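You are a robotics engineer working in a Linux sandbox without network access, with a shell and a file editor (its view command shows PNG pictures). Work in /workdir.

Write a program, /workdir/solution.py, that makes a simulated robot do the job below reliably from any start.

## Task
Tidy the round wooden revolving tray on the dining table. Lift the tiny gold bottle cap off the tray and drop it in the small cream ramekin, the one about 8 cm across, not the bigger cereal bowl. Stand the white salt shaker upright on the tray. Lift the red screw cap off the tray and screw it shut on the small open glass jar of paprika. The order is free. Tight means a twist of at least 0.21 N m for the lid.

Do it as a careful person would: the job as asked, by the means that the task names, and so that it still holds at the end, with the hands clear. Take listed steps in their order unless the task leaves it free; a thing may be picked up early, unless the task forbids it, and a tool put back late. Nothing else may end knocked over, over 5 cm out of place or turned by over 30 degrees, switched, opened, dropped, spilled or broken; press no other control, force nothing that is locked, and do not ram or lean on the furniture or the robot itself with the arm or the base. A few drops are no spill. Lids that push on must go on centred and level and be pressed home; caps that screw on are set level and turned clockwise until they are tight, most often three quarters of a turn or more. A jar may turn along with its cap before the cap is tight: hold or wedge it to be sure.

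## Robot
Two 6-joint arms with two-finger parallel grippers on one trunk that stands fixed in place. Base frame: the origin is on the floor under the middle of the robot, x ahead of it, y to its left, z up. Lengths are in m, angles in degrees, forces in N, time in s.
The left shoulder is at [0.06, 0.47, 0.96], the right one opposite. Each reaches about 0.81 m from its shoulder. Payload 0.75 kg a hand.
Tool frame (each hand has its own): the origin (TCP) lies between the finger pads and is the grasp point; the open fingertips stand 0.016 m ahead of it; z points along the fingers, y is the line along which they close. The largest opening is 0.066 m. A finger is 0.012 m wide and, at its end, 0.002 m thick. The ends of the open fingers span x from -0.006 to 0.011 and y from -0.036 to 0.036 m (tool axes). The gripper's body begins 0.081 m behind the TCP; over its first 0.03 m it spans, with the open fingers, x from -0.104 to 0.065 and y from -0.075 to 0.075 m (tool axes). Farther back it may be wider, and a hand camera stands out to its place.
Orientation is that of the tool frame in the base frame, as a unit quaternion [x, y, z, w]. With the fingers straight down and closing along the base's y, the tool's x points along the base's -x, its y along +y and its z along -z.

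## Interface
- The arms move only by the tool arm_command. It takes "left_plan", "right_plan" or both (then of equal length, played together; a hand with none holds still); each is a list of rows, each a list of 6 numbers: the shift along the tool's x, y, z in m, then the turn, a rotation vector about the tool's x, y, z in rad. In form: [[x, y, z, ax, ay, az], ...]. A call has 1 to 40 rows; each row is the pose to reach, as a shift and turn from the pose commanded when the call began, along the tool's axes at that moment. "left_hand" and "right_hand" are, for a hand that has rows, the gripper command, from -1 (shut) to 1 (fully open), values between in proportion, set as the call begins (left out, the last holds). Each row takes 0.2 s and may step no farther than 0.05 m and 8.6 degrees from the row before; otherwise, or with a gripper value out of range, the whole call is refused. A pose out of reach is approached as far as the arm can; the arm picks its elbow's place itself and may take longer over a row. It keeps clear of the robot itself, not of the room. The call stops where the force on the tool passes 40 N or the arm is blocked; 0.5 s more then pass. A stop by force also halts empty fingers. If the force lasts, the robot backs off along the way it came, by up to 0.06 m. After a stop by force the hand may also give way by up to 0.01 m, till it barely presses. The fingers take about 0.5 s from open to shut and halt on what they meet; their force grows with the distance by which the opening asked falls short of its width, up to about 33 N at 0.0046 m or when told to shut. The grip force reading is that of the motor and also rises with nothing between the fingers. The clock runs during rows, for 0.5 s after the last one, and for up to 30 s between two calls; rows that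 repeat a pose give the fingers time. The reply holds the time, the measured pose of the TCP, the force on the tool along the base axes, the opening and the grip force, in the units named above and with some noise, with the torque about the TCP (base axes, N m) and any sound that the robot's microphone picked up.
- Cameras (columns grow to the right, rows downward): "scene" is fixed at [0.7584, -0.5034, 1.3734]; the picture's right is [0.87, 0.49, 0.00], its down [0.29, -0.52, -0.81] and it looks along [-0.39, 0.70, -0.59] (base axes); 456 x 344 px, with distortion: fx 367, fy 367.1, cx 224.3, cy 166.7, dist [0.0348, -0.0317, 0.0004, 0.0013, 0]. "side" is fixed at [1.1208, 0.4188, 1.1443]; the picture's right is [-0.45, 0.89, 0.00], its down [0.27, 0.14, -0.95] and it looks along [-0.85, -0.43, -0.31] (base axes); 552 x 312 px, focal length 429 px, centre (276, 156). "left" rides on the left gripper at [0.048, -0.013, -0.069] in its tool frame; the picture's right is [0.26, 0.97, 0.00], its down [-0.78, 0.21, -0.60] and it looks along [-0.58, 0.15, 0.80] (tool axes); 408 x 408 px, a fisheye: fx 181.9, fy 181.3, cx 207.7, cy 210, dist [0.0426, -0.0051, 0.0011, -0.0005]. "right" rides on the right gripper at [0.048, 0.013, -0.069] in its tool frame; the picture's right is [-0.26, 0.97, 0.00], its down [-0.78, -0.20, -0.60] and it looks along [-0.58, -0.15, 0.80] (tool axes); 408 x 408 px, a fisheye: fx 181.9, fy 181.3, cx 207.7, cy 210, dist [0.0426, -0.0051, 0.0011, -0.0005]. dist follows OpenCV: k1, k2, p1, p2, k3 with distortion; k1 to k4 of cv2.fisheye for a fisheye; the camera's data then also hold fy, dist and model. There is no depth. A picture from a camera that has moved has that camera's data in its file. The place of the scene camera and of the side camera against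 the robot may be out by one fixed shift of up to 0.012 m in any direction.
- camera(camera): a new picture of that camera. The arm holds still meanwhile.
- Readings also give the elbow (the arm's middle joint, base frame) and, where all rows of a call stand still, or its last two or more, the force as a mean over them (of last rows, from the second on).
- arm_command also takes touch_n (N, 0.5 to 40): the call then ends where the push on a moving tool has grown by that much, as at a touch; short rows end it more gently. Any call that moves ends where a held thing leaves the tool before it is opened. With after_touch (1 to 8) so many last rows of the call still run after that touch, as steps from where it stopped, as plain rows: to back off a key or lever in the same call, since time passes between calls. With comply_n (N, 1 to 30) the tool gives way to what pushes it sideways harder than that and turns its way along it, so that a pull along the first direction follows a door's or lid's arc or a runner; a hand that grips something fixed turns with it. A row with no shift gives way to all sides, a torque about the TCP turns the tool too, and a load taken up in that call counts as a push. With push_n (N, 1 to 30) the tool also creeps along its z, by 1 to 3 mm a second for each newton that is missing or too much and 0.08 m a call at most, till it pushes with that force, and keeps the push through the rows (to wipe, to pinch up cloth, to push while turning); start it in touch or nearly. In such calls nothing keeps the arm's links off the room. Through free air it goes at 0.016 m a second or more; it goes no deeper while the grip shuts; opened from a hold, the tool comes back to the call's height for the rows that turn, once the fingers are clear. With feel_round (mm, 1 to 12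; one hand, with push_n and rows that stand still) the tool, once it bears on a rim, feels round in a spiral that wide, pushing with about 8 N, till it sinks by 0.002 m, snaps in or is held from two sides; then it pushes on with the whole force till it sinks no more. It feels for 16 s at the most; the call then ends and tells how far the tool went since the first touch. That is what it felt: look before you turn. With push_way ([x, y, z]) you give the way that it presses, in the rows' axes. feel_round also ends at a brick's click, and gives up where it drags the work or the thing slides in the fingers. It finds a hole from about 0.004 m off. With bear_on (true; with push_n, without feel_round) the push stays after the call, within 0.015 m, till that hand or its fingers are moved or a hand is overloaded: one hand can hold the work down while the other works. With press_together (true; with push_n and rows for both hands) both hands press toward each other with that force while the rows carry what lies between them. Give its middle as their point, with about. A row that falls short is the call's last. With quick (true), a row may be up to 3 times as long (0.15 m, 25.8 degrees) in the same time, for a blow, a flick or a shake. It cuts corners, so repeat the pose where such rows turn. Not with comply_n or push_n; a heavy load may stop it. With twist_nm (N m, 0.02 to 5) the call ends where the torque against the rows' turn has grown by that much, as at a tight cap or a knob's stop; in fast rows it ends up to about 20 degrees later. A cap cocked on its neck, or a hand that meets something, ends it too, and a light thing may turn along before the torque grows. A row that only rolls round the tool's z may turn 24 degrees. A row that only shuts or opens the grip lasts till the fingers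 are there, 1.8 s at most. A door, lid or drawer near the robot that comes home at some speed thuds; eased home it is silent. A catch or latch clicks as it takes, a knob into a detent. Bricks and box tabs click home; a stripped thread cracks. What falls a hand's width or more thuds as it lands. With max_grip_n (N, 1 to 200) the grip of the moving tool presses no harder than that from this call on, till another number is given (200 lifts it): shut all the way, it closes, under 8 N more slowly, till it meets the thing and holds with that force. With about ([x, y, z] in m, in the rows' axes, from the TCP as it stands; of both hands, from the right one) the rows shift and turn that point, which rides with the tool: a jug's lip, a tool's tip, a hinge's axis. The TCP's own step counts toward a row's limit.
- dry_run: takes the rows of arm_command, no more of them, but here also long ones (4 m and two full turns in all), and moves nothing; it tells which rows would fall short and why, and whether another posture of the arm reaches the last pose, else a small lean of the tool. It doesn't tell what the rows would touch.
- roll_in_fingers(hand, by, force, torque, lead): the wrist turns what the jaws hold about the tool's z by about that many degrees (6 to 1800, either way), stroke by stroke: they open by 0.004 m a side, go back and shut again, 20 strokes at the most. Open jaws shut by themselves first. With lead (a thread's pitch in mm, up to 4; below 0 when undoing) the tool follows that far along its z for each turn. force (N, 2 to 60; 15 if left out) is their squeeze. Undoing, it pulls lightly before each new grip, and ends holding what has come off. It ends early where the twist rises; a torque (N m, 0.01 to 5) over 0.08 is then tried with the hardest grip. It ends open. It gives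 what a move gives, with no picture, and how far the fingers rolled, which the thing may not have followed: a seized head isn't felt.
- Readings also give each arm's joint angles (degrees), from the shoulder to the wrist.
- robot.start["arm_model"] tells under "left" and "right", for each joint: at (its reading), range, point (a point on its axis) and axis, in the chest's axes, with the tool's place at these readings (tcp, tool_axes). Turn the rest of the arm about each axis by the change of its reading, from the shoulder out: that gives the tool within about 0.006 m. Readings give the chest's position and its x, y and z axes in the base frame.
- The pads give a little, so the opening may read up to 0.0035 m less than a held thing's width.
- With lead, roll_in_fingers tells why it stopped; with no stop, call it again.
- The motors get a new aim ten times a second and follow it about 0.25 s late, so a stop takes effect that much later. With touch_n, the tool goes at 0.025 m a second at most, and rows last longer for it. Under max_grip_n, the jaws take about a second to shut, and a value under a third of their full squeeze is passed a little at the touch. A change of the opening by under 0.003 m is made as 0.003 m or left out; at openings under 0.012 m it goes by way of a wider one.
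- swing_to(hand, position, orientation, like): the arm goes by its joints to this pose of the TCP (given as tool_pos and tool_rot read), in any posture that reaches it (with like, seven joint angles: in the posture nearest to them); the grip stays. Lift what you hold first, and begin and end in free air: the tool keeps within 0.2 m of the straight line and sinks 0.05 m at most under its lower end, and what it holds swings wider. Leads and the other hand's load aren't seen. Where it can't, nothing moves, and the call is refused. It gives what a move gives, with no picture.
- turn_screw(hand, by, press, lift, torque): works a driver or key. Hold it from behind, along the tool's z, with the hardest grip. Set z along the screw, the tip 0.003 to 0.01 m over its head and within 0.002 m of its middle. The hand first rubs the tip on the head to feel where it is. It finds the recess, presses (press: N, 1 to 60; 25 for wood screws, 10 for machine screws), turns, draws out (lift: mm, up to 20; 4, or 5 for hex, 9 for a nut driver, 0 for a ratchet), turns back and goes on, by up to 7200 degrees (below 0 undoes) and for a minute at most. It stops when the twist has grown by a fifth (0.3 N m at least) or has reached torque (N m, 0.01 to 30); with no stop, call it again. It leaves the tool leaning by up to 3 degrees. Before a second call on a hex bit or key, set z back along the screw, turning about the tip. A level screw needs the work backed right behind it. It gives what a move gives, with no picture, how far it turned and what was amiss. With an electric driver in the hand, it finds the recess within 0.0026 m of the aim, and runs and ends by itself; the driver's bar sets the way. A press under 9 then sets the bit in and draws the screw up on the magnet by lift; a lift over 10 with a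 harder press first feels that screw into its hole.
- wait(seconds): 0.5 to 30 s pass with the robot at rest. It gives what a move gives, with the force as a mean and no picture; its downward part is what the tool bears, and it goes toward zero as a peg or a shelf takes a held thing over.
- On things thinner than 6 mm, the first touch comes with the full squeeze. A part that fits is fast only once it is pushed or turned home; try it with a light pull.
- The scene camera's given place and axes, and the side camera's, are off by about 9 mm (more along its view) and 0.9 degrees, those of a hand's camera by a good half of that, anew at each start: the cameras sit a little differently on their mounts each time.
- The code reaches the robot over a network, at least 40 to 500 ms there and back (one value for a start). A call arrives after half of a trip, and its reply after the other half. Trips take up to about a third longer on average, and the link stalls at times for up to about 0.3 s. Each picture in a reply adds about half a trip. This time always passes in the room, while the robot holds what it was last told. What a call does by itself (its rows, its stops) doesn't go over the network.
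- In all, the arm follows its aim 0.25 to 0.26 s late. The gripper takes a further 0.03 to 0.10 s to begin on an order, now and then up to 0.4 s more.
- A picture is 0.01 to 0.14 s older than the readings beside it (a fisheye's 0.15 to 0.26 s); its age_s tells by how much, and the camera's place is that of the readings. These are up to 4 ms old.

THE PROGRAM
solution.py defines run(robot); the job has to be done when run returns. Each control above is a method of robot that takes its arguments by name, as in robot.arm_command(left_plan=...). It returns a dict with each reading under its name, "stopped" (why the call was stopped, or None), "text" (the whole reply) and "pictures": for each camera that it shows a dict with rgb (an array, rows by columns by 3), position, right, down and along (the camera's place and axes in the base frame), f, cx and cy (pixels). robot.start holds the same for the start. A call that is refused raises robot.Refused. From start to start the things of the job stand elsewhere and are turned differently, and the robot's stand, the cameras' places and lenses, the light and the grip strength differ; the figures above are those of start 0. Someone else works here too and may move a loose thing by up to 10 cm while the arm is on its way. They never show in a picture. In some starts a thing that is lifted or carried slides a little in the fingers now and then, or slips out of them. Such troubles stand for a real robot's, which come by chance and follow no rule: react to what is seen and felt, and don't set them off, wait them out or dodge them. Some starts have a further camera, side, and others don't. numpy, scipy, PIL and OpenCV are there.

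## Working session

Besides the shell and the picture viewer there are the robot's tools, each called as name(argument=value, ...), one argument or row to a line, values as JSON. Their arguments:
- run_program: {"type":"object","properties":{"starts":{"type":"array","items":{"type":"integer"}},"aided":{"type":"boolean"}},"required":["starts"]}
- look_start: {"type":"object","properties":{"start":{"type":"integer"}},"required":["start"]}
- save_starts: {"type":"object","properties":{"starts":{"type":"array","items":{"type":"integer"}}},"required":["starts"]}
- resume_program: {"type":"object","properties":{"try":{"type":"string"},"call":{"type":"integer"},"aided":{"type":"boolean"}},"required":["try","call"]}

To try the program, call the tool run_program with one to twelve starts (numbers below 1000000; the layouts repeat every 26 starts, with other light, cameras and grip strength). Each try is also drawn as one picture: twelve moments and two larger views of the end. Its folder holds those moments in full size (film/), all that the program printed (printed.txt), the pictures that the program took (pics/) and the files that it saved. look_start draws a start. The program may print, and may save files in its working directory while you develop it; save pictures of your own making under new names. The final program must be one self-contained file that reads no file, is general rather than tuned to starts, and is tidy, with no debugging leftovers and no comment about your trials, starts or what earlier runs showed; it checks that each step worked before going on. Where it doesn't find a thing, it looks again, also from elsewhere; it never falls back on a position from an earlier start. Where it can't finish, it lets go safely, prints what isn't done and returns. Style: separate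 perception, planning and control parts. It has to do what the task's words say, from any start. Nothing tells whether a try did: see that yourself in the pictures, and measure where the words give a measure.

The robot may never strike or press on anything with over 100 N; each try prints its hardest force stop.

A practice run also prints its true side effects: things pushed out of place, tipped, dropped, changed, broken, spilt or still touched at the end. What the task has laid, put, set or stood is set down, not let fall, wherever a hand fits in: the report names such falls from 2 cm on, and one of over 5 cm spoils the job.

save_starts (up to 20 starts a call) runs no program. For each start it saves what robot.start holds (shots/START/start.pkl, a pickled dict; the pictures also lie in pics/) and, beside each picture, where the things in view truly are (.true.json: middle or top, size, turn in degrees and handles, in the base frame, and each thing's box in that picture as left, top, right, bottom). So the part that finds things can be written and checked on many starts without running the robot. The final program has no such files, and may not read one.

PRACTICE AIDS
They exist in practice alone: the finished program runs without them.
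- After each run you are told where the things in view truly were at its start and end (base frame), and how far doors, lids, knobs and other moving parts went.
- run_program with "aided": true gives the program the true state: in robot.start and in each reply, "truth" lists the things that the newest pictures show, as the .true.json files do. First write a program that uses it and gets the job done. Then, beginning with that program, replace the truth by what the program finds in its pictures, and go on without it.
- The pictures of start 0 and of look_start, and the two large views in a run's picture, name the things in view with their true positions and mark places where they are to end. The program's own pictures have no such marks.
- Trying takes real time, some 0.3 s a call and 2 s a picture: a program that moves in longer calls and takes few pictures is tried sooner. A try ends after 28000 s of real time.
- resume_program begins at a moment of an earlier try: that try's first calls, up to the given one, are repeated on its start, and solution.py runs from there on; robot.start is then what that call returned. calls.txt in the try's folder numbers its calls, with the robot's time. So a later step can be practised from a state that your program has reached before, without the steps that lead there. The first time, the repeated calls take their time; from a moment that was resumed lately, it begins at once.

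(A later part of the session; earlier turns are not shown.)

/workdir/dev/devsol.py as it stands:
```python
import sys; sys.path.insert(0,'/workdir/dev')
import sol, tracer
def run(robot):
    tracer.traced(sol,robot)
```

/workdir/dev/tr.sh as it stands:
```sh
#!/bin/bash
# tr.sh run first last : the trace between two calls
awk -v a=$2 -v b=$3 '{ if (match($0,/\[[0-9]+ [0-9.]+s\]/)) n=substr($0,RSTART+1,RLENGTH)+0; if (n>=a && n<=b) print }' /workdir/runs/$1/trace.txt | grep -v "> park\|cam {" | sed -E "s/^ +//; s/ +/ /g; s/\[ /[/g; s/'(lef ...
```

View /workdir/runs/056_start266/film.png

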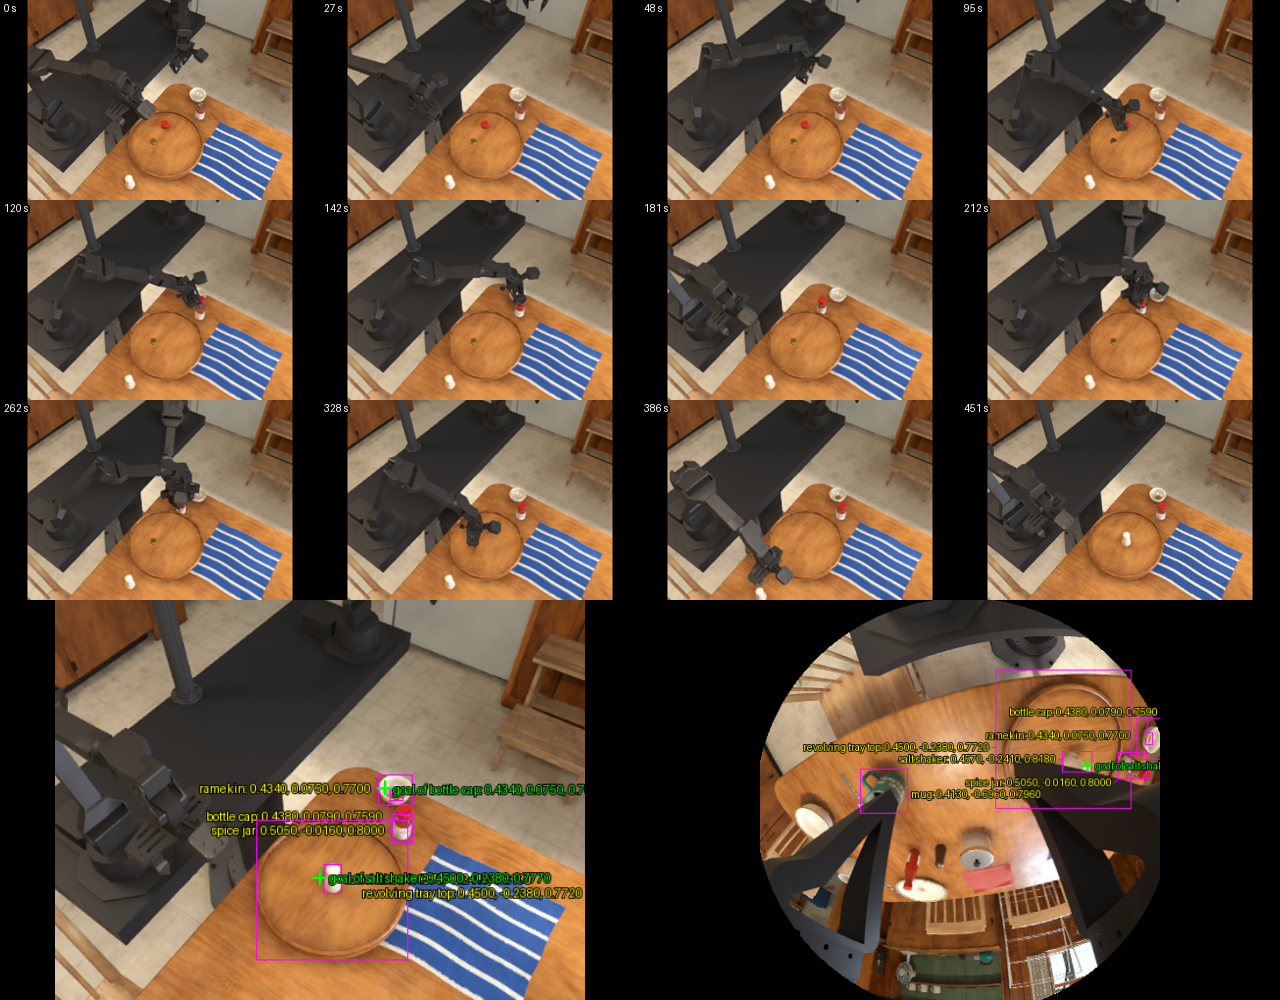

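run_program(
  starts=[276,277,278,279,280,281,282,283,284,285,286,287],
)

```text
start 276: the program ran to its end; ended at 908 s after 621 calls; force stops 0; side effects: none; picture: runs/057_start276/film.png
truly, at the start (base frame, m): bottle cap middle [0.512, -0.139, 0.78], turned -155.0 degrees; ramekin middle [0.399, 0.044, 0.77], turned 180.0 degrees; salt shaker middle [0.325, -0.449, 0.791], turned -136.0 degrees; middle of the revolving tray top [0.45, -0.209, 0.777], turned 0.0 degrees; spice jar middle [0.31, -0.006, 0.8], turned 139.0 degrees; revolving tray top middle [0.45, -0.209, 0.772], turned to -0.0 degrees (shut 0.0, open 360.0); lid middle [0.4, -0.139, 0.786], turned 0.0 degrees; sugar tin lid middle [0.7, -0.499, 0.831], turned 0.0 degrees
truly, at the end (base frame, m): bottle cap middle [0.398, 0.047, 0.759], turned -107.0 degrees; ramekin middle [0.399, 0.044, 0.77], turned 180.0 degrees; salt shaker middle [0.308, -0.515, 0.791], turned -134.0 degrees; middle of the revolving tray top [0.45, -0.209, 0.777], turned 0.0 degrees; spice jar middle [0.31, -0.004, 0.8], turned 138.0 degrees; mug middle [0.413, -0.696, 0.796], turned -160.0 degrees; revolving tray top middle [0.45, -0.209, 0.772], turned to 0.3 degrees (shut 0.0, open 360.0)
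truly, parts that move: revolving tray top turns from 0 (shut) to 360 (open) degrees: -0 at the start, -0.5 to 0.8 on the way, 0.3 at the end
Not done: the salt shaker does not stand on the tray, because the salt shaker is not found twice in one place.

start 277: the program ran to its end; ended at 421 s after 293 calls; force stops 0; side effects: none; picture: runs/057_start277/film.png
truly, at the start (base frame, m): bottle cap middle [0.615, -0.065, 0.78], turned 32.0 degrees; ramekin middle [0.344, 0.356, 0.77], turned -169.0 degrees; salt shaker middle [0.626, -0.145, 0.791], turned 140.0 degrees; middle of the revolving tray top [0.589, 0.047, 0.777], turned 45.0 degrees; spice jar middle [0.29, 0.188, 0.8], turned 37.0 degrees; lid middle [0.504, 0.062, 0.786], turned 45.0 degrees; revolving tray top middle [0.589, 0.047, 0.772], turned to -0.0 degrees (shut 0.0, open 360.0)
truly, at the end (base frame, m): bottle cap middle [0.339, 0.354, 0.759], turned 44.0 degrees; ramekin middle [0.344, 0.356, 0.77], turned -169.0 degrees; salt shaker middle [0.571, 0.028, 0.818], turned 103.0 degrees; middle of the revolving tray top [0.589, 0.047, 0.777], turned 45.0 degrees; spice jar middle [0.296, 0.189, 0.8], turned 34.0 degrees; lid middle [0.296, 0.189, 0.845], turned 135.0 degrees
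truly, parts that move: revolving tray top turns from 0 (shut) to 360 (open) degrees: -0 at the start, -80.1 to 1.1 on the way, -0.3 at the end

start 278: the program ran to its end; ended at 501 s after 287 calls; force stops 0; side effects: none; picture: runs/057_start278/film.png
truly, at the start (base frame, m): bottle cap middle [0.586, 0.079, 0.78], turned 90.0 degrees; ramekin middle [0.436, 0.296, 0.77], turned -105.0 degrees; salt shaker middle [0.583, -0.158, 0.791], turned 47.0 degrees; middle of the revolving tray top [0.578, 0.058, 0.777], turned 45.0 degrees; spice jar middle [0.33, 0.221, 0.8], turned -42.0 degrees; lid middle [0.494, 0.072, 0.786], turned 45.0 degrees; revolving tray top middle [0.578, 0.058, 0.772], turned to -0.0 degrees (shut 0.0, open 360.0); blue dish cloth middle [0.621, 0.438, 0.751], its own corners [[0.843, 0.448, 0.751], [0.62, 0.652, 0.752], [0.41, 0.432, 0.751], [0.633, 0.227, 0.751]], 100% lying open
truly, at the end (base frame, m): bottle cap middle [0.435, 0.296, 0.759], turned -161.0 degrees; ramekin middle [0.436, 0.296, 0.77], turned -105.0 degrees; salt shaker middle [0.55, 0.025, 0.818], turned 51.0 degrees; middle of the revolving tray top [0.578, 0.058, 0.777], turned 48.0 degrees; spice jar middle [0.332, 0.22, 0.8], turned -43.0 degrees; lid middle [0.332, 0.22, 0.845], turned 140.0 degrees
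truly, parts that move: revolving tray top turns from 0 (shut) to 360 (open) degrees: -0 at the start, -0.1 to 3.4 on the way, 3.4 at the end

start 279: the program ran to its end; ended at 441 s after 295 calls; force stops 0; side effects: none; picture: runs/057_start279/film.png
truly, at the start (base frame, m): bottle cap middle [0.534, -0.175, 0.78], turned -52.0 degrees; ramekin middle [0.572, 0.074, 0.77], turned 168.0 degrees; salt shaker middle [0.432, -0.359, 0.791], turned -30.0 degrees; middle of the revolving tray top [0.45, -0.16, 0.777], turned 0.0 degrees; spice jar middle [0.426, 0.036, 0.8], turned -63.0 degrees; lid middle [0.4, -0.09, 0.786], turned 0.0 degrees; revolving tray top middle [0.45, -0.16, 0.772], turned to -0.0 degrees (shut 0.0, open 360.0)
truly, at the end (base frame, m): bottle cap middle [0.581, 0.066, 0.769], turned 19.0 degrees; ramekin middle [0.572, 0.074, 0.77], turned 168.0 degrees; salt shaker middle [0.455, -0.16, 0.818], turned -42.0 degrees; middle of the revolving tray top [0.45, -0.16, 0.777], turned 0.0 degrees; spice jar middle [0.427, 0.035, 0.8], turned -62.0 degrees; mug middle [0.413, -0.696, 0.796], turned -160.0 degrees
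truly, parts that move: revolving tray top turns from 0 (shut) to 360 (open) degrees: -0 at the start, -3.1 to -0 on the way, -0.2 at the end

start 280: the program ran to its end; ended at 517 s after 306 calls; force stops 0; side effects: none; picture: runs/057_start280/film.png
truly, at the start (base frame, m): bottle cap middle [0.563, 0.155, 0.78], turned 89.0 degrees; ramekin middle [0.334, 0.419, 0.77], turned -90.0 degrees; salt shaker middle [0.548, -0.122, 0.791], turned 38.0 degrees; middle of the revolving tray top [0.488, 0.148, 0.777], turned 45.0 degrees; spice jar middle [0.226, 0.32, 0.8], turned -18.0 degrees; lid middle [0.403, 0.163, 0.786], turned 45.0 degrees
truly, at the end (base frame, m): bottle cap middle [0.339, 0.417, 0.759], turned 106.0 degrees; ramekin middle [0.334, 0.419, 0.77], turned -90.0 degrees; salt shaker middle [0.45, 0.095, 0.818], turned 58.0 degrees; middle of the revolving tray top [0.488, 0.148, 0.777], turned 43.0 degrees; spice jar middle [0.229, 0.319, 0.8], turned -17.0 degrees; lid middle [0.229, 0.319, 0.845], turned 141.0 degrees
truly, parts that move: revolving tray top turns from 0 (shut) to 360 (open) degrees: -0 at the start, -2.4 to 0.4 on the way, -2.4 at the end

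start 281: the program ran to its end; ended at 682 s after 386 calls; force stops 0; side effects: none; picture: runs/057_start281/film.png
truly, at the start (base frame, m): bottle cap middle [0.503, 0.219, 0.78], turned -23.0 degrees; ramekin middle [0.348, 0.447, 0.77], turned 45.0 degrees; salt shaker middle [0.528, -0.03, 0.791], turned -116.0 degrees; middle of the revolving tray top [0.467, 0.24, 0.777], turned 45.0 degrees; spice jar middle [0.257, 0.298, 0.8], turned -88.0 degrees; lid middle [0.382, 0.255, 0.786], turned 45.0 degrees; revolving tray top middle [0.467, 0.24, 0.772], turned to -0.0 degrees (shut 0.0, open 360.0); blue dish cloth middle [0.656, 0.474, 0.751], its own corners [[0.878, 0.483, 0.751], [0.655, 0.687, 0.752], [0.445, 0.467, 0.751], [0.669, 0.263, 0.751]], 100% lying open
truly, at the end (base frame, m): bottle cap middle [0.348, 0.447, 0.759], turned 5.0 degrees; ramekin middle [0.348, 0.447, 0.77], turned 45.0 degrees; salt shaker middle [0.466, 0.246, 0.818], turned -87.0 degrees; middle of the revolving tray top [0.467, 0.24, 0.777], turned 45.0 degrees; spice jar middle [0.258, 0.299, 0.8], turned -88.0 degrees; lid middle [0.258, 0.299, 0.845], turned 134.0 degrees; revolving tray top middle [0.467, 0.24, 0.772], turned to -0.2 degrees (shut 0.0, open 360.0)
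truly, parts that move: revolving tray top turns from 0 (shut) to 360 (open) degrees: -0 at the start, -0.2 to 1.2 on the way, -0.2 at the end

start 282: the program ran to its end; ended at 431 s after 269 calls; force stops 0; side effects: none; picture: runs/057_start282/film.png
truly, at the start (base frame, m): bottle cap middle [0.541, 0.077, 0.78], turned 121.0 degrees; ramekin middle [0.228, 0.326, 0.77], turned 147.0 degrees; salt shaker middle [0.573, -0.142, 0.791], turned 13.0 degrees; middle of the revolving tray top [0.484, 0.153, 0.777], turned 45.0 degrees; spice jar middle [0.341, 0.353, 0.8], turned 4.0 degrees; lid middle [0.399, 0.167, 0.786], turned 45.0 degrees; revolving tray top middle [0.484, 0.153, 0.772], turned to -0.0 degrees (shut 0.0, open 360.0); blue dish cloth middle [0.621, 0.438, 0.751], its own corners [[0.843, 0.448, 0.751], [0.62, 0.652, 0.752], [0.41, 0.432, 0.751], [0.633, 0.227, 0.751]], 100% lying open
truly, at the end (base frame, m): bottle cap middle [0.228, 0.329, 0.759], turned 123.0 degrees; ramekin middle [0.228, 0.326, 0.77], turned 147.0 degrees; salt shaker middle [0.45, 0.112, 0.818], turned 61.0 degrees; middle of the revolving tray top [0.484, 0.153, 0.777], turned 48.0 degrees; spice jar middle [0.341, 0.351, 0.8], turned 4.0 degrees; lid middle [0.341, 0.351, 0.845], turned 161.0 degrees
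truly, parts that move: revolving tray top turns from 0 (shut) to 360 (open) degrees: -0 at the start, -0 to 2.9 on the way, 2.9 at the end

start 283: the program ran to its end; ended at 574 s after 323 calls; force stops 0; side effects: none; picture: runs/057_start283/film.png
truly, at the start (base frame, m): bottle cap middle [0.488, 0.284, 0.78], turned -149.0 degrees; ramekin middle [0.317, 0.39, 0.77], turned 67.0 degrees; salt shaker middle [0.568, -0.067, 0.791], turned -108.0 degrees; middle of the revolving tray top [0.476, 0.161, 0.777], turned 45.0 degrees; spice jar middle [0.218, 0.329, 0.8], turned 161.0 degrees; lid middle [0.391, 0.175, 0.786], turned 45.0 degrees
truly, at the end (base frame, m): bottle cap middle [0.339, 0.328, 0.759], turned 174.0 degrees; ramekin middle [0.339, 0.326, 0.77], turned 61.0 degrees; salt shaker middle [0.452, 0.131, 0.818], turned -59.0 degrees; middle of the revolving tray top [0.476, 0.16, 0.777], turned 46.0 degrees; spice jar middle [0.221, 0.333, 0.8], turned 158.0 degrees; lid middle [0.221, 0.333, 0.845], turned 138.0 degrees
truly, parts that move: revolving tray top turns from 0 (shut) to 360 (open) degrees: -0 at the start, -0 to 1.3 on the way, 1.3 at the end

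start 284: the program ran to its end; ended at 416 s after 228 calls; force stops 0; side effects: none; picture: runs/057_start284/film.png
truly, at the start (base frame, m): bottle cap middle [0.518, 0.069, 0.78], turned 57.0 degrees; ramekin middle [0.343, 0.428, 0.77], turned -136.0 degrees; salt shaker middle [0.588, -0.079, 0.791], turned -83.0 degrees; middle of the revolving tray top [0.47, 0.167, 0.777], turned 45.0 degrees; spice jar middle [0.268, 0.18, 0.8], turned 154.0 degrees; lid middle [0.385, 0.181, 0.786], turned 45.0 degrees; revolving tray top middle [0.47, 0.167, 0.772], turned to -0.0 degrees (shut 0.0, open 360.0); blue dish cloth middle [0.621, 0.438, 0.751], its own corners [[0.843, 0.448, 0.751], [0.619, 0.652, 0.752], [0.41, 0.432, 0.751], [0.633, 0.228, 0.751]], 100% lying open
truly, at the end (base frame, m): bottle cap middle [0.346, 0.428, 0.759], turned 111.0 degrees; ramekin middle [0.343, 0.428, 0.77], turned -136.0 degrees; salt shaker middle [0.446, 0.129, 0.818], turned -42.0 degrees; middle of the revolving tray top [0.47, 0.167, 0.777], turned 51.0 degrees; spice jar middle [0.264, 0.178, 0.8], turned 150.0 degrees; lid middle [0.264, 0.178, 0.845], turned 130.0 degrees
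truly, parts that move: revolving tray top turns from 0 (shut) to 360 (open) degrees: -0 at the start, -0 to 6.4 on the way, 6.4 at the end

start 285: the program ran to its end; ended at 414 s after 268 calls; force stops 0; side effects: none; picture: runs/057_start285/film.png
truly, at the start (base frame, m): bottle cap middle [0.508, 0.139, 0.78], turned -19.0 degrees; ramekin middle [0.296, 0.351, 0.77], turned -37.0 degrees; salt shaker middle [0.615, -0.161, 0.791], turned 124.0 degrees; middle of the revolving tray top [0.504, 0.132, 0.777], turned 45.0 degrees; spice jar middle [0.287, 0.156, 0.8], turned 146.0 degrees; lid middle [0.419, 0.146, 0.786], turned 45.0 degrees; revolving tray top middle [0.504, 0.132, 0.772], turned to -0.0 degrees (shut 0.0, open 360.0); blue dish cloth middle [0.621, 0.438, 0.751], its own corners [[0.843, 0.448, 0.751], [0.619, 0.652, 0.752], [0.41, 0.432, 0.751], [0.633, 0.228, 0.751]], 100% lying open
truly, at the end (base frame, m): bottle cap middle [0.299, 0.351, 0.759], turned -5.0 degrees; ramekin middle [0.296, 0.351, 0.77], turned -37.0 degrees; salt shaker middle [0.473, 0.091, 0.818], turned 148.0 degrees; middle of the revolving tray top [0.504, 0.132, 0.777], turned 48.0 degrees; spice jar middle [0.29, 0.154, 0.8], turned 144.0 degrees; lid middle [0.29, 0.154, 0.845], turned 131.0 degrees
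truly, parts that move: revolving tray top turns from 0 (shut) to 360 (open) degrees: -0 at the start, -0 to 3.1 on the way, 3 at the end

start 286: the program ran to its end; ended at 412 s after 244 calls; force stops 0; side effects: none; picture: runs/057_start286/film.png
truly, at the start (base frame, m): bottle cap middle [0.661, 0.12, 0.78], turned 167.0 degrees; ramekin middle [0.332, 0.31, 0.77], turned 108.0 degrees; salt shaker middle [0.643, -0.132, 0.791], turned 64.0 degrees; middle of the revolving tray top [0.582, 0.054, 0.777], turned 45.0 degrees; spice jar middle [0.383, 0.087, 0.8], turned 165.0 degrees; lid middle [0.497, 0.069, 0.786], turned 45.0 degrees; revolving tray top middle [0.582, 0.054, 0.772], turned to -0.0 degrees (shut 0.0, open 360.0)
truly, at the end (base frame, m): bottle cap middle [0.332, 0.308, 0.759], turned -172.0 degrees; ramekin middle [0.332, 0.31, 0.77], turned 108.0 degrees; salt shaker middle [0.562, 0.024, 0.818], turned 87.0 degrees; middle of the revolving tray top [0.582, 0.054, 0.777], turned 46.0 degrees; spice jar middle [0.383, 0.087, 0.8], turned 166.0 degrees
truly, parts that move: revolving tray top turns from 0 (shut) to 360 (open) degrees: -0 at the start, -0.5 to 0.7 on the way, 0.7 at the end

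start 287: the program ran to its end; ended at 431 s after 265 calls; force stops 0; side effects: none; picture: runs/057_start287/film.png
truly, at the start (base frame, m): bottle cap middle [0.479, -0.226, 0.78], turned 80.0 degrees; ramekin middle [0.593, 0.075, 0.77], turned -78.0 degrees; salt shaker middle [0.425, -0.412, 0.791], turned -17.0 degrees; middle of the revolving tray top [0.45, -0.194, 0.777], turned 0.0 degrees; spice jar middle [0.318, 0.059, 0.8], turned 132.0 degrees; lid middle [0.4, -0.124, 0.786], turned 0.0 degrees; revolving tray top middle [0.45, -0.194, 0.772], turned to -0.0 degrees (shut 0.0, open 360.0)
truly, at the end (base frame, m): bottle cap middle [0.591, 0.075, 0.759], turned 123.0 degrees; ramekin middle [0.593, 0.075, 0.77], turned -78.0 degrees; salt shaker middle [0.452, -0.193, 0.818], turned 8.0 degrees; middle of the revolving tray top [0.45, -0.194, 0.777], turned 0.0 degrees; spice jar middle [0.319, 0.062, 0.8], turned 133.0 degrees; mug middle [0.413, -0.696, 0.796], turned -160.0 degrees; revolving tray top middle [0.45, -0.194, 0.772], turned to -0.5 degrees (shut 0.0, open 360.0)
truly, parts that move: revolving tray top turns from 0 (shut) to 360 (open) degrees: -0 at the start, -2.5 to 0.9 on the way, -0.5 at the end
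```

```bash
cd /workdir; ls runs/057_start276/pics/*.png | sed 's/.*\///' | tr '\n' ' '; cat dev/mont.py; cat /tmp/see.py
```

```text
000_left.png 000_right.png 000_scene.png 000_side.png 002_left.png 003_right.png 006_left.png 007_right.png 009_left.png 010_right.png 013_left.png 014_right.png 016_left.png 017_right.png 020_left.png 021_right.png 023_left.png 024_right.png 027_left.png 028_right.png 030_left.png 031_right.png 034_left.png 036_left.png 040_right.png 043_right.png 048_right.png 052_right.png 064_right.png 078_right.png 110_left.png 112_left.png 122_right.png 138_right.png 154_right.png 169_right.png 185_right.png 212_right.png 215_right.png 218_right.png 230_right.png 242_right.png 254_left.png 255_left.png 260_right.png 262_right.png 264_right.png 273_right.png 275_right.png 277_right.png 281_right.png 284_right.png 287_right.png 290_right.png 293_right.png 297_right.png 300_right.png 303_right.png 306_right.png 308_right.png 315_right.png 317_right.png 320_right.png 323_right.png 326_right.png 330_right.png 333_right.png 335_right.png 338_right.png 341_right.png 344_right.png 348_right.png 351_right.png 354_right.png 360_right.png 362_right.png 366_right.png 369_right.png 372_right.png 375_right.png 378_right.png 381_right.png 384_right.png 388_right.png 391_right.png 394_right.png 397_right.png 403_right.png 405_right.png 409_right.png 412_right.png 415_right.png 418_right.png 421_right.png 424_right.png 427_right.png 430_right.png 434_right.png 437_right.png 440_right.png 442_right.png 448_right.png 450_right.png 454_right.png 457_right.png 460_right.png 462_right.png 465_right.png 468_right.png 471_right.png 474_right.png 478_right.png 481_right.png 484_right.png 487_right.png 493_right.png 495_right.png 498_right.png 501_right.png 505_right.png 508_right.png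 511_right.png 514_right.png 517_right.png 519_right.png 522_right.png 525_right.png 528_right.png 532_right.png 538_right.png 540_right.png 543_right.png 546_right.png 549_right.png 551_right.png 554_right.png 558_right.png 561_right.png 564_right.png 567_right.png 570_right.png 572_right.png 575_right.png 578_right.png 584_right.png 587_right.png 590_right.png 593_right.png 596_right.png 599_right.png 602_right.png 605_right.png 608_right.png 610_right.png 613_right.png 616_right.png 620_right.png 623_right.png 629_right.png 631_right.png 634_right.png 637_right.png 640_right.png 643_right.png 646_right.png 648_right.png 652_right.png 655_right.png 658_right.png 661_right.png 663_right.png 666_right.png 669_right.png import sys, cv2, numpy as np, os
out=sys.argv[1]; nc=int(sys.argv[2]); sc=float(sys.argv[3]); fs=sys.argv[4:]
ims=[]
for f in fs:
    im=cv2.imread(f)
    if sc!=1: im=cv2.resize(im,None,fx=sc,fy=sc,interpolation=cv2.INTER_CUBIC if sc>1 else cv2.INTER_AREA)
    cv2.putText(im,os.path.basename(f)[:-4],(3,14),0,0.5,(0,255,0),1); ims.append(im)
H=max(i.shape[0] for i in ims); W=max(i.shape[1] for i in ims)
nr=(len(ims)+nc-1)//nc
o=np.zeros((H*nr,W*nc,3),np.uint8)
for k,i in enumerate(ims): o[k//nc*H:k//nc*H+i.shape[0],k%nc*W:k%nc*W+i.shape[1]]=i
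cv2.imwrite(out,o)
import sys; sys.path.insert(0,'/workdir/dev')
from ds import *
V=logged_views(sys.argv[1]); want=[int(x) for x in sys.argv[2:]]
ims=[v.rgb for v in V if v.call in want]
while len(ims)%3: ims.append(ims[0]*0)
im=np.vstack([np.hstack(ims[i:i+3]) for i in range(0,len(ims),3)])
cv2.imwrite('/tmp/v1.png',im[...,::-1])
```

View /workdir/runs/057_start276/film.png

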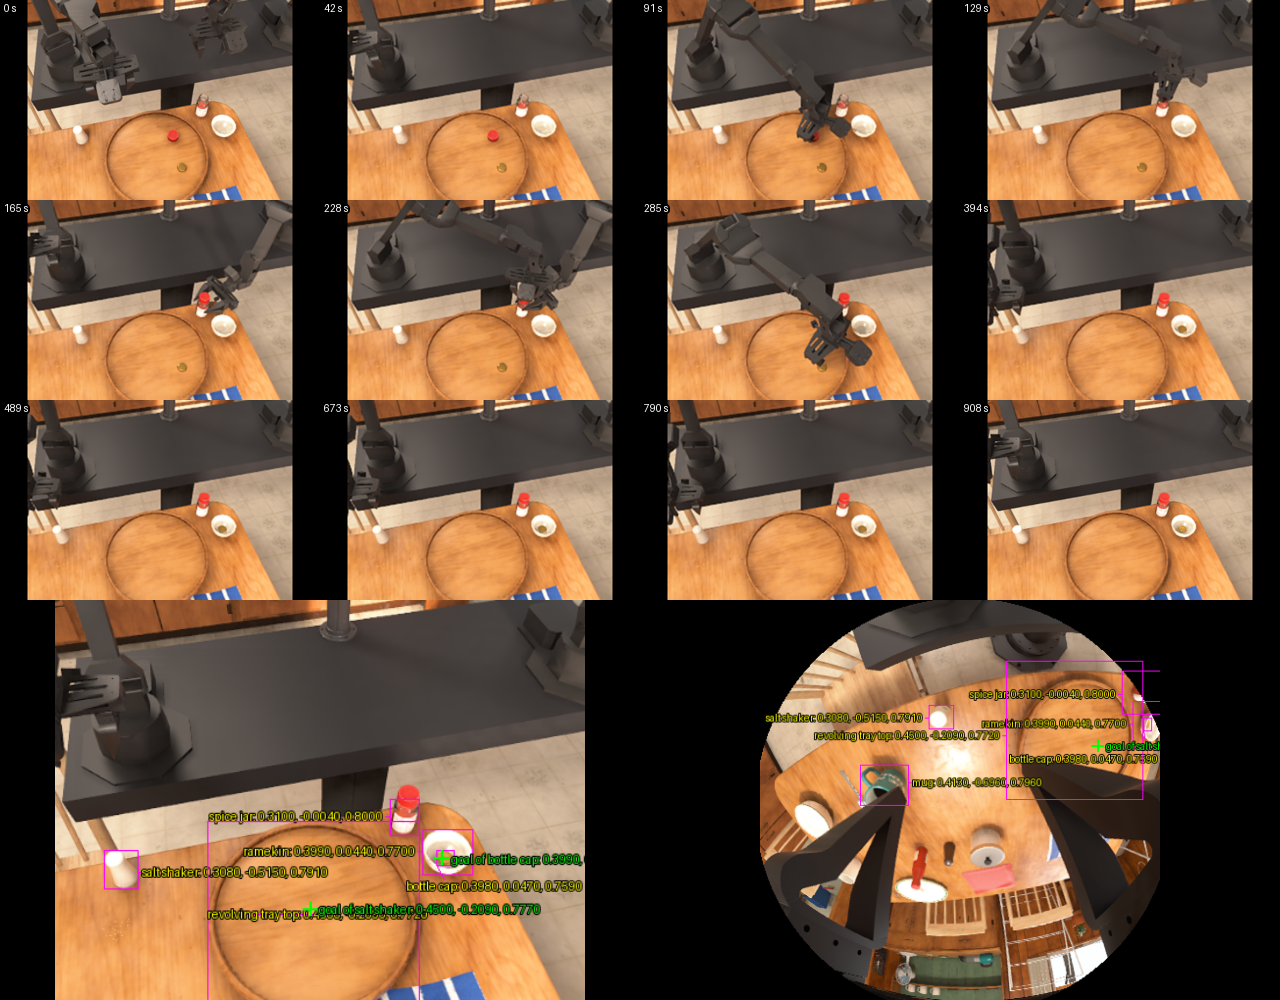

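```bash
cd /workdir/runs/057_start276/pics; rm -f /tmp/v1.png; python3 /workdir/dev/mont.py /tmp/v1.png 4 0.9 260_right.png 262_right.png 264_right.png 273_right.png 275_right.png 277_right.png 281_right.png 284_right.png 287_right.png 290_right.png 293_right.png 297_right.png
```

```text
(no output)
```

View /tmp/v1.png

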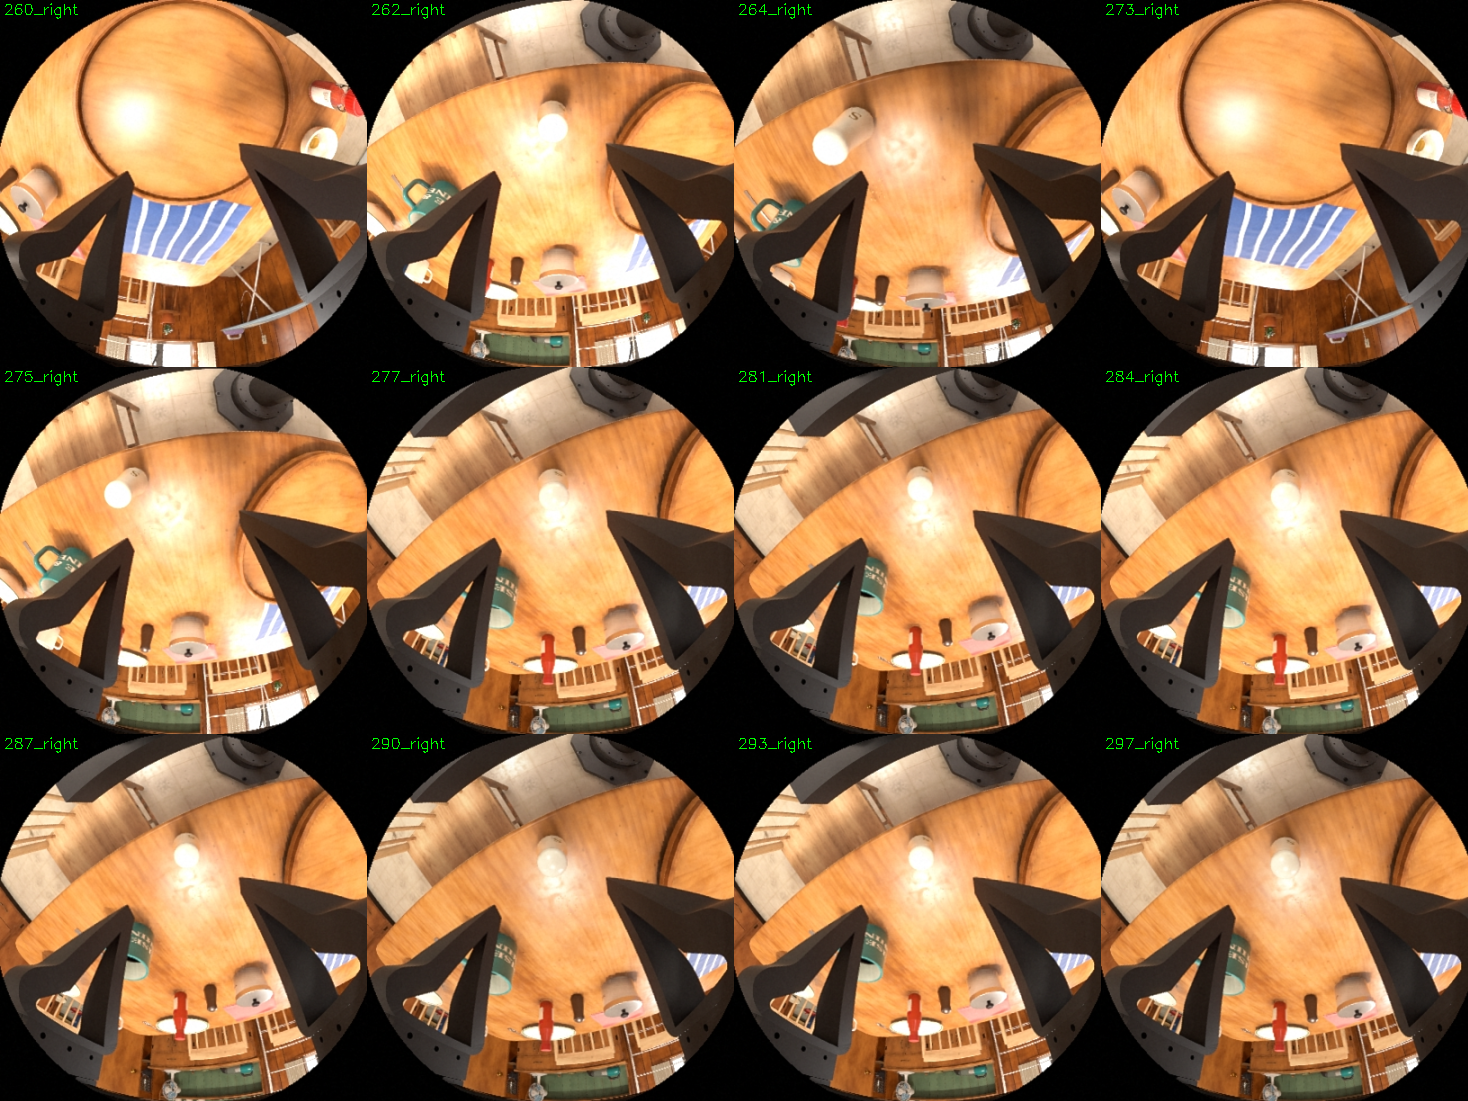

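```bash
cd /workdir; cp solution.py dev/sol_057.py; cp dev/devsol.py solution.py
```

```text
(no output)
```

run_program(
  starts=[276],
  aided=true,
)

```text
start 276: the program ran to its end; ended at 358 s after 228 calls; force stops 0; side effects: none; picture: runs/058_start276/film.png
truly, at the start (base frame, m): bottle cap middle [0.512, -0.139, 0.78], turned -155.0 degrees; ramekin middle [0.399, 0.044, 0.77], turned 180.0 degrees; salt shaker middle [0.325, -0.449, 0.791], turned -136.0 degrees; middle of the revolving tray top [0.45, -0.209, 0.777], turned 0.0 degrees; spice jar middle [0.31, -0.006, 0.8], turned 139.0 degrees; revolving tray top middle [0.45, -0.209, 0.772], turned to -0.0 degrees (shut 0.0, open 360.0); lid middle [0.4, -0.139, 0.786], turned 0.0 degrees; sugar tin lid middle [0.7, -0.499, 0.831], turned 0.0 degrees
truly, at the end (base frame, m): bottle cap middle [0.401, 0.038, 0.759], turned -114.0 degrees; ramekin middle [0.399, 0.044, 0.77], turned 180.0 degrees; salt shaker middle [0.452, -0.212, 0.818], turned -106.0 degrees; middle of the revolving tray top [0.45, -0.209, 0.777], turned -1.0 degrees; spice jar middle [0.313, -0.005, 0.8], turned 137.0 degrees; mug middle [0.413, -0.696, 0.796], turned -160.0 degrees; revolving tray top middle [0.45, -0.209, 0.772], turned to -0.6 degrees (shut 0.0, open 360.0)
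truly, parts that move: revolving tray top turns from 0 (shut) to 360 (open) degrees: -0 at the start, -0.6 to 0.9 on the way, -0.6 at the end
calls 229 pics 42 time 358
```

```bash
cd /workdir; cp dev/sol_057.py solution.py; cat runs/057_start276/pics/277_right.json; echo; dev/tr.sh 058_start276 190 228 120 | grep -v "arm[0-9]" | head -40
```

```text
{"position": [0.2599, -0.4977, 0.9845], "right": [0.4189, 0.9066, -0.05], "down": [0.7095, -0.2925, 0.6411], "along": [0.5666, -0.3041, -0.7659], "f": 181.9, "cx": 207.7, "cy": 210.0, "fy": 181.3, "dist": [0.0426, -0.0051, 0.0011, -0.0005], "model": "fisheye", "age_s": 0.215}
= best_place(tray) -> ([448. -211. 0.] 0.407) err [-2. -2.]
= look_round -> True
> fetch(salt shaker 72)
> choose([318. -452. 0.])
= choose -> Choice(0 right t0 y-0)
> pick(salt shaker)
> approach(salt shaker)
> choose([318. -452. 0.])
= choose -> Choice(0 right t0 y-0)
= best_place(salt shaker) -> ([319. -449. 0.] 0.782) err [-6. 0.]
= best_side_place(salt shaker [318. -452. 0.] 0.125) -> ([234. -495. 0.] 0.425)
= approach -> Choice(0 right t0 y-1)
> straddle_tall(right salt shaker P[319. -449. 60.] 0.066)
> stays(salt shaker)
= stays -> True
> stays(salt shaker)
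= stays -> True
> stays(salt shaker)
= stays -> True
= pick -> Choice(0 right t0 y-1)
= fetch -> Choice(0 right t0 y-1)
> set_down(right [448. -211. 27.])
> bring(right P[448. -211. 86.4])
> land(right P[448. -211. 86.4])
> stands(salt shaker [448. -211. 27.] 0.066)
> look_round(salt shaker)
= best_place(salt shaker) -> ([448. -213. 27.] 0.854) err [-4. -1.]
= best_side_place(salt shaker [449.2 -212.2 27. ] 0.160) -> ([445.2 -250.2 27. ] 0.343)
= look_round -> True
= stands -> True
> turn_tray_back()
> let_go(True)
```

```bash
cd /workdir; md5sum solution.py dev/sol.py dev/sol_057.py; wc -l solution.py; grep -n "class \|    def " dev/src/g_job.py
```

```text
2a46547278a0551269f13bf7b046c2a1  solution.py
2a46547278a0551269f13bf7b046c2a1  dev/sol.py
2a46547278a0551269f13bf7b046c2a1  dev/sol_057.py
2283 solution.py
5:class Handler:
8:    def __init__(self, robot):
16:    def other(self, arm):
19:    def travel(self, arm, goal):
32:    def park(self, arm):
42:    def survey_shots(self):
53:    def placed(self, shots):
58:    def note(self, shape, views, middle=Scene.MIDDLE, half=Scene.HALF):
65:    def survey(self):
84:    def spot(self, shape, view, reach=0.125):
99:    def look_round(self, shape):
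111:    def search(self, shape):
134:    def whereabouts(self, shape):
139:    def stands(self, shape, place, within):
145:    def choose(self, plan, place):
149:    def approach(self, shape, plan):
173:    def straddle_flat(self, arm, shape, pose, gap):
192:    def stays(self, shape, view):
201:    def straddle_tall(self, arm, shape, pose, gap):
212:    def pick(self, shape, plan):
228:    def fetch(self, shape, plan, most_tilt):
230:        def direct(arm, place):
233:        def handover(arm, place):
255:    def withdraw(self, arm, gap=FULL_GAP):
263:    def land(self, arm, pose):
279:    def bring(self, arm, pose):
285:    def set_down(self, arm, place):
292:    def let_go(self, jar_may_stay=False):
312:    def stroke(self, choice):
327:    def stroke_cap(self, form):
333:    def tray_angle(self, place):
341:    def turn_tray(self, angle):
354:    def turn_tray_back(self):
359:class Job(Handler):
370:    def __init__(self, robot):
379:    def close_jar(self):
391:    def restore_jar(self):
400:    def seat_lid(self):
426:    def aim_at_mouth(self, arm):
456:    def shift_jar(self, goal):
469:    def hold_jar(self):
485:    def flank_jar(self, hold):
506:    def screw(self, arm, holder):
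531:    def grip_lid_on_jar(self, arm, yaw):
542:    def let_lid_go(self, arm, yaw):
550:    def take_lid_off(self, arm, holder, first, last):
571:    def drop_cap(self):
604:    def cap_in_ramekin(self):
613:    def stand_shaker(self):
617:        def plan(arm, place, most_tilt):
630:    def right_shaker(self):
```

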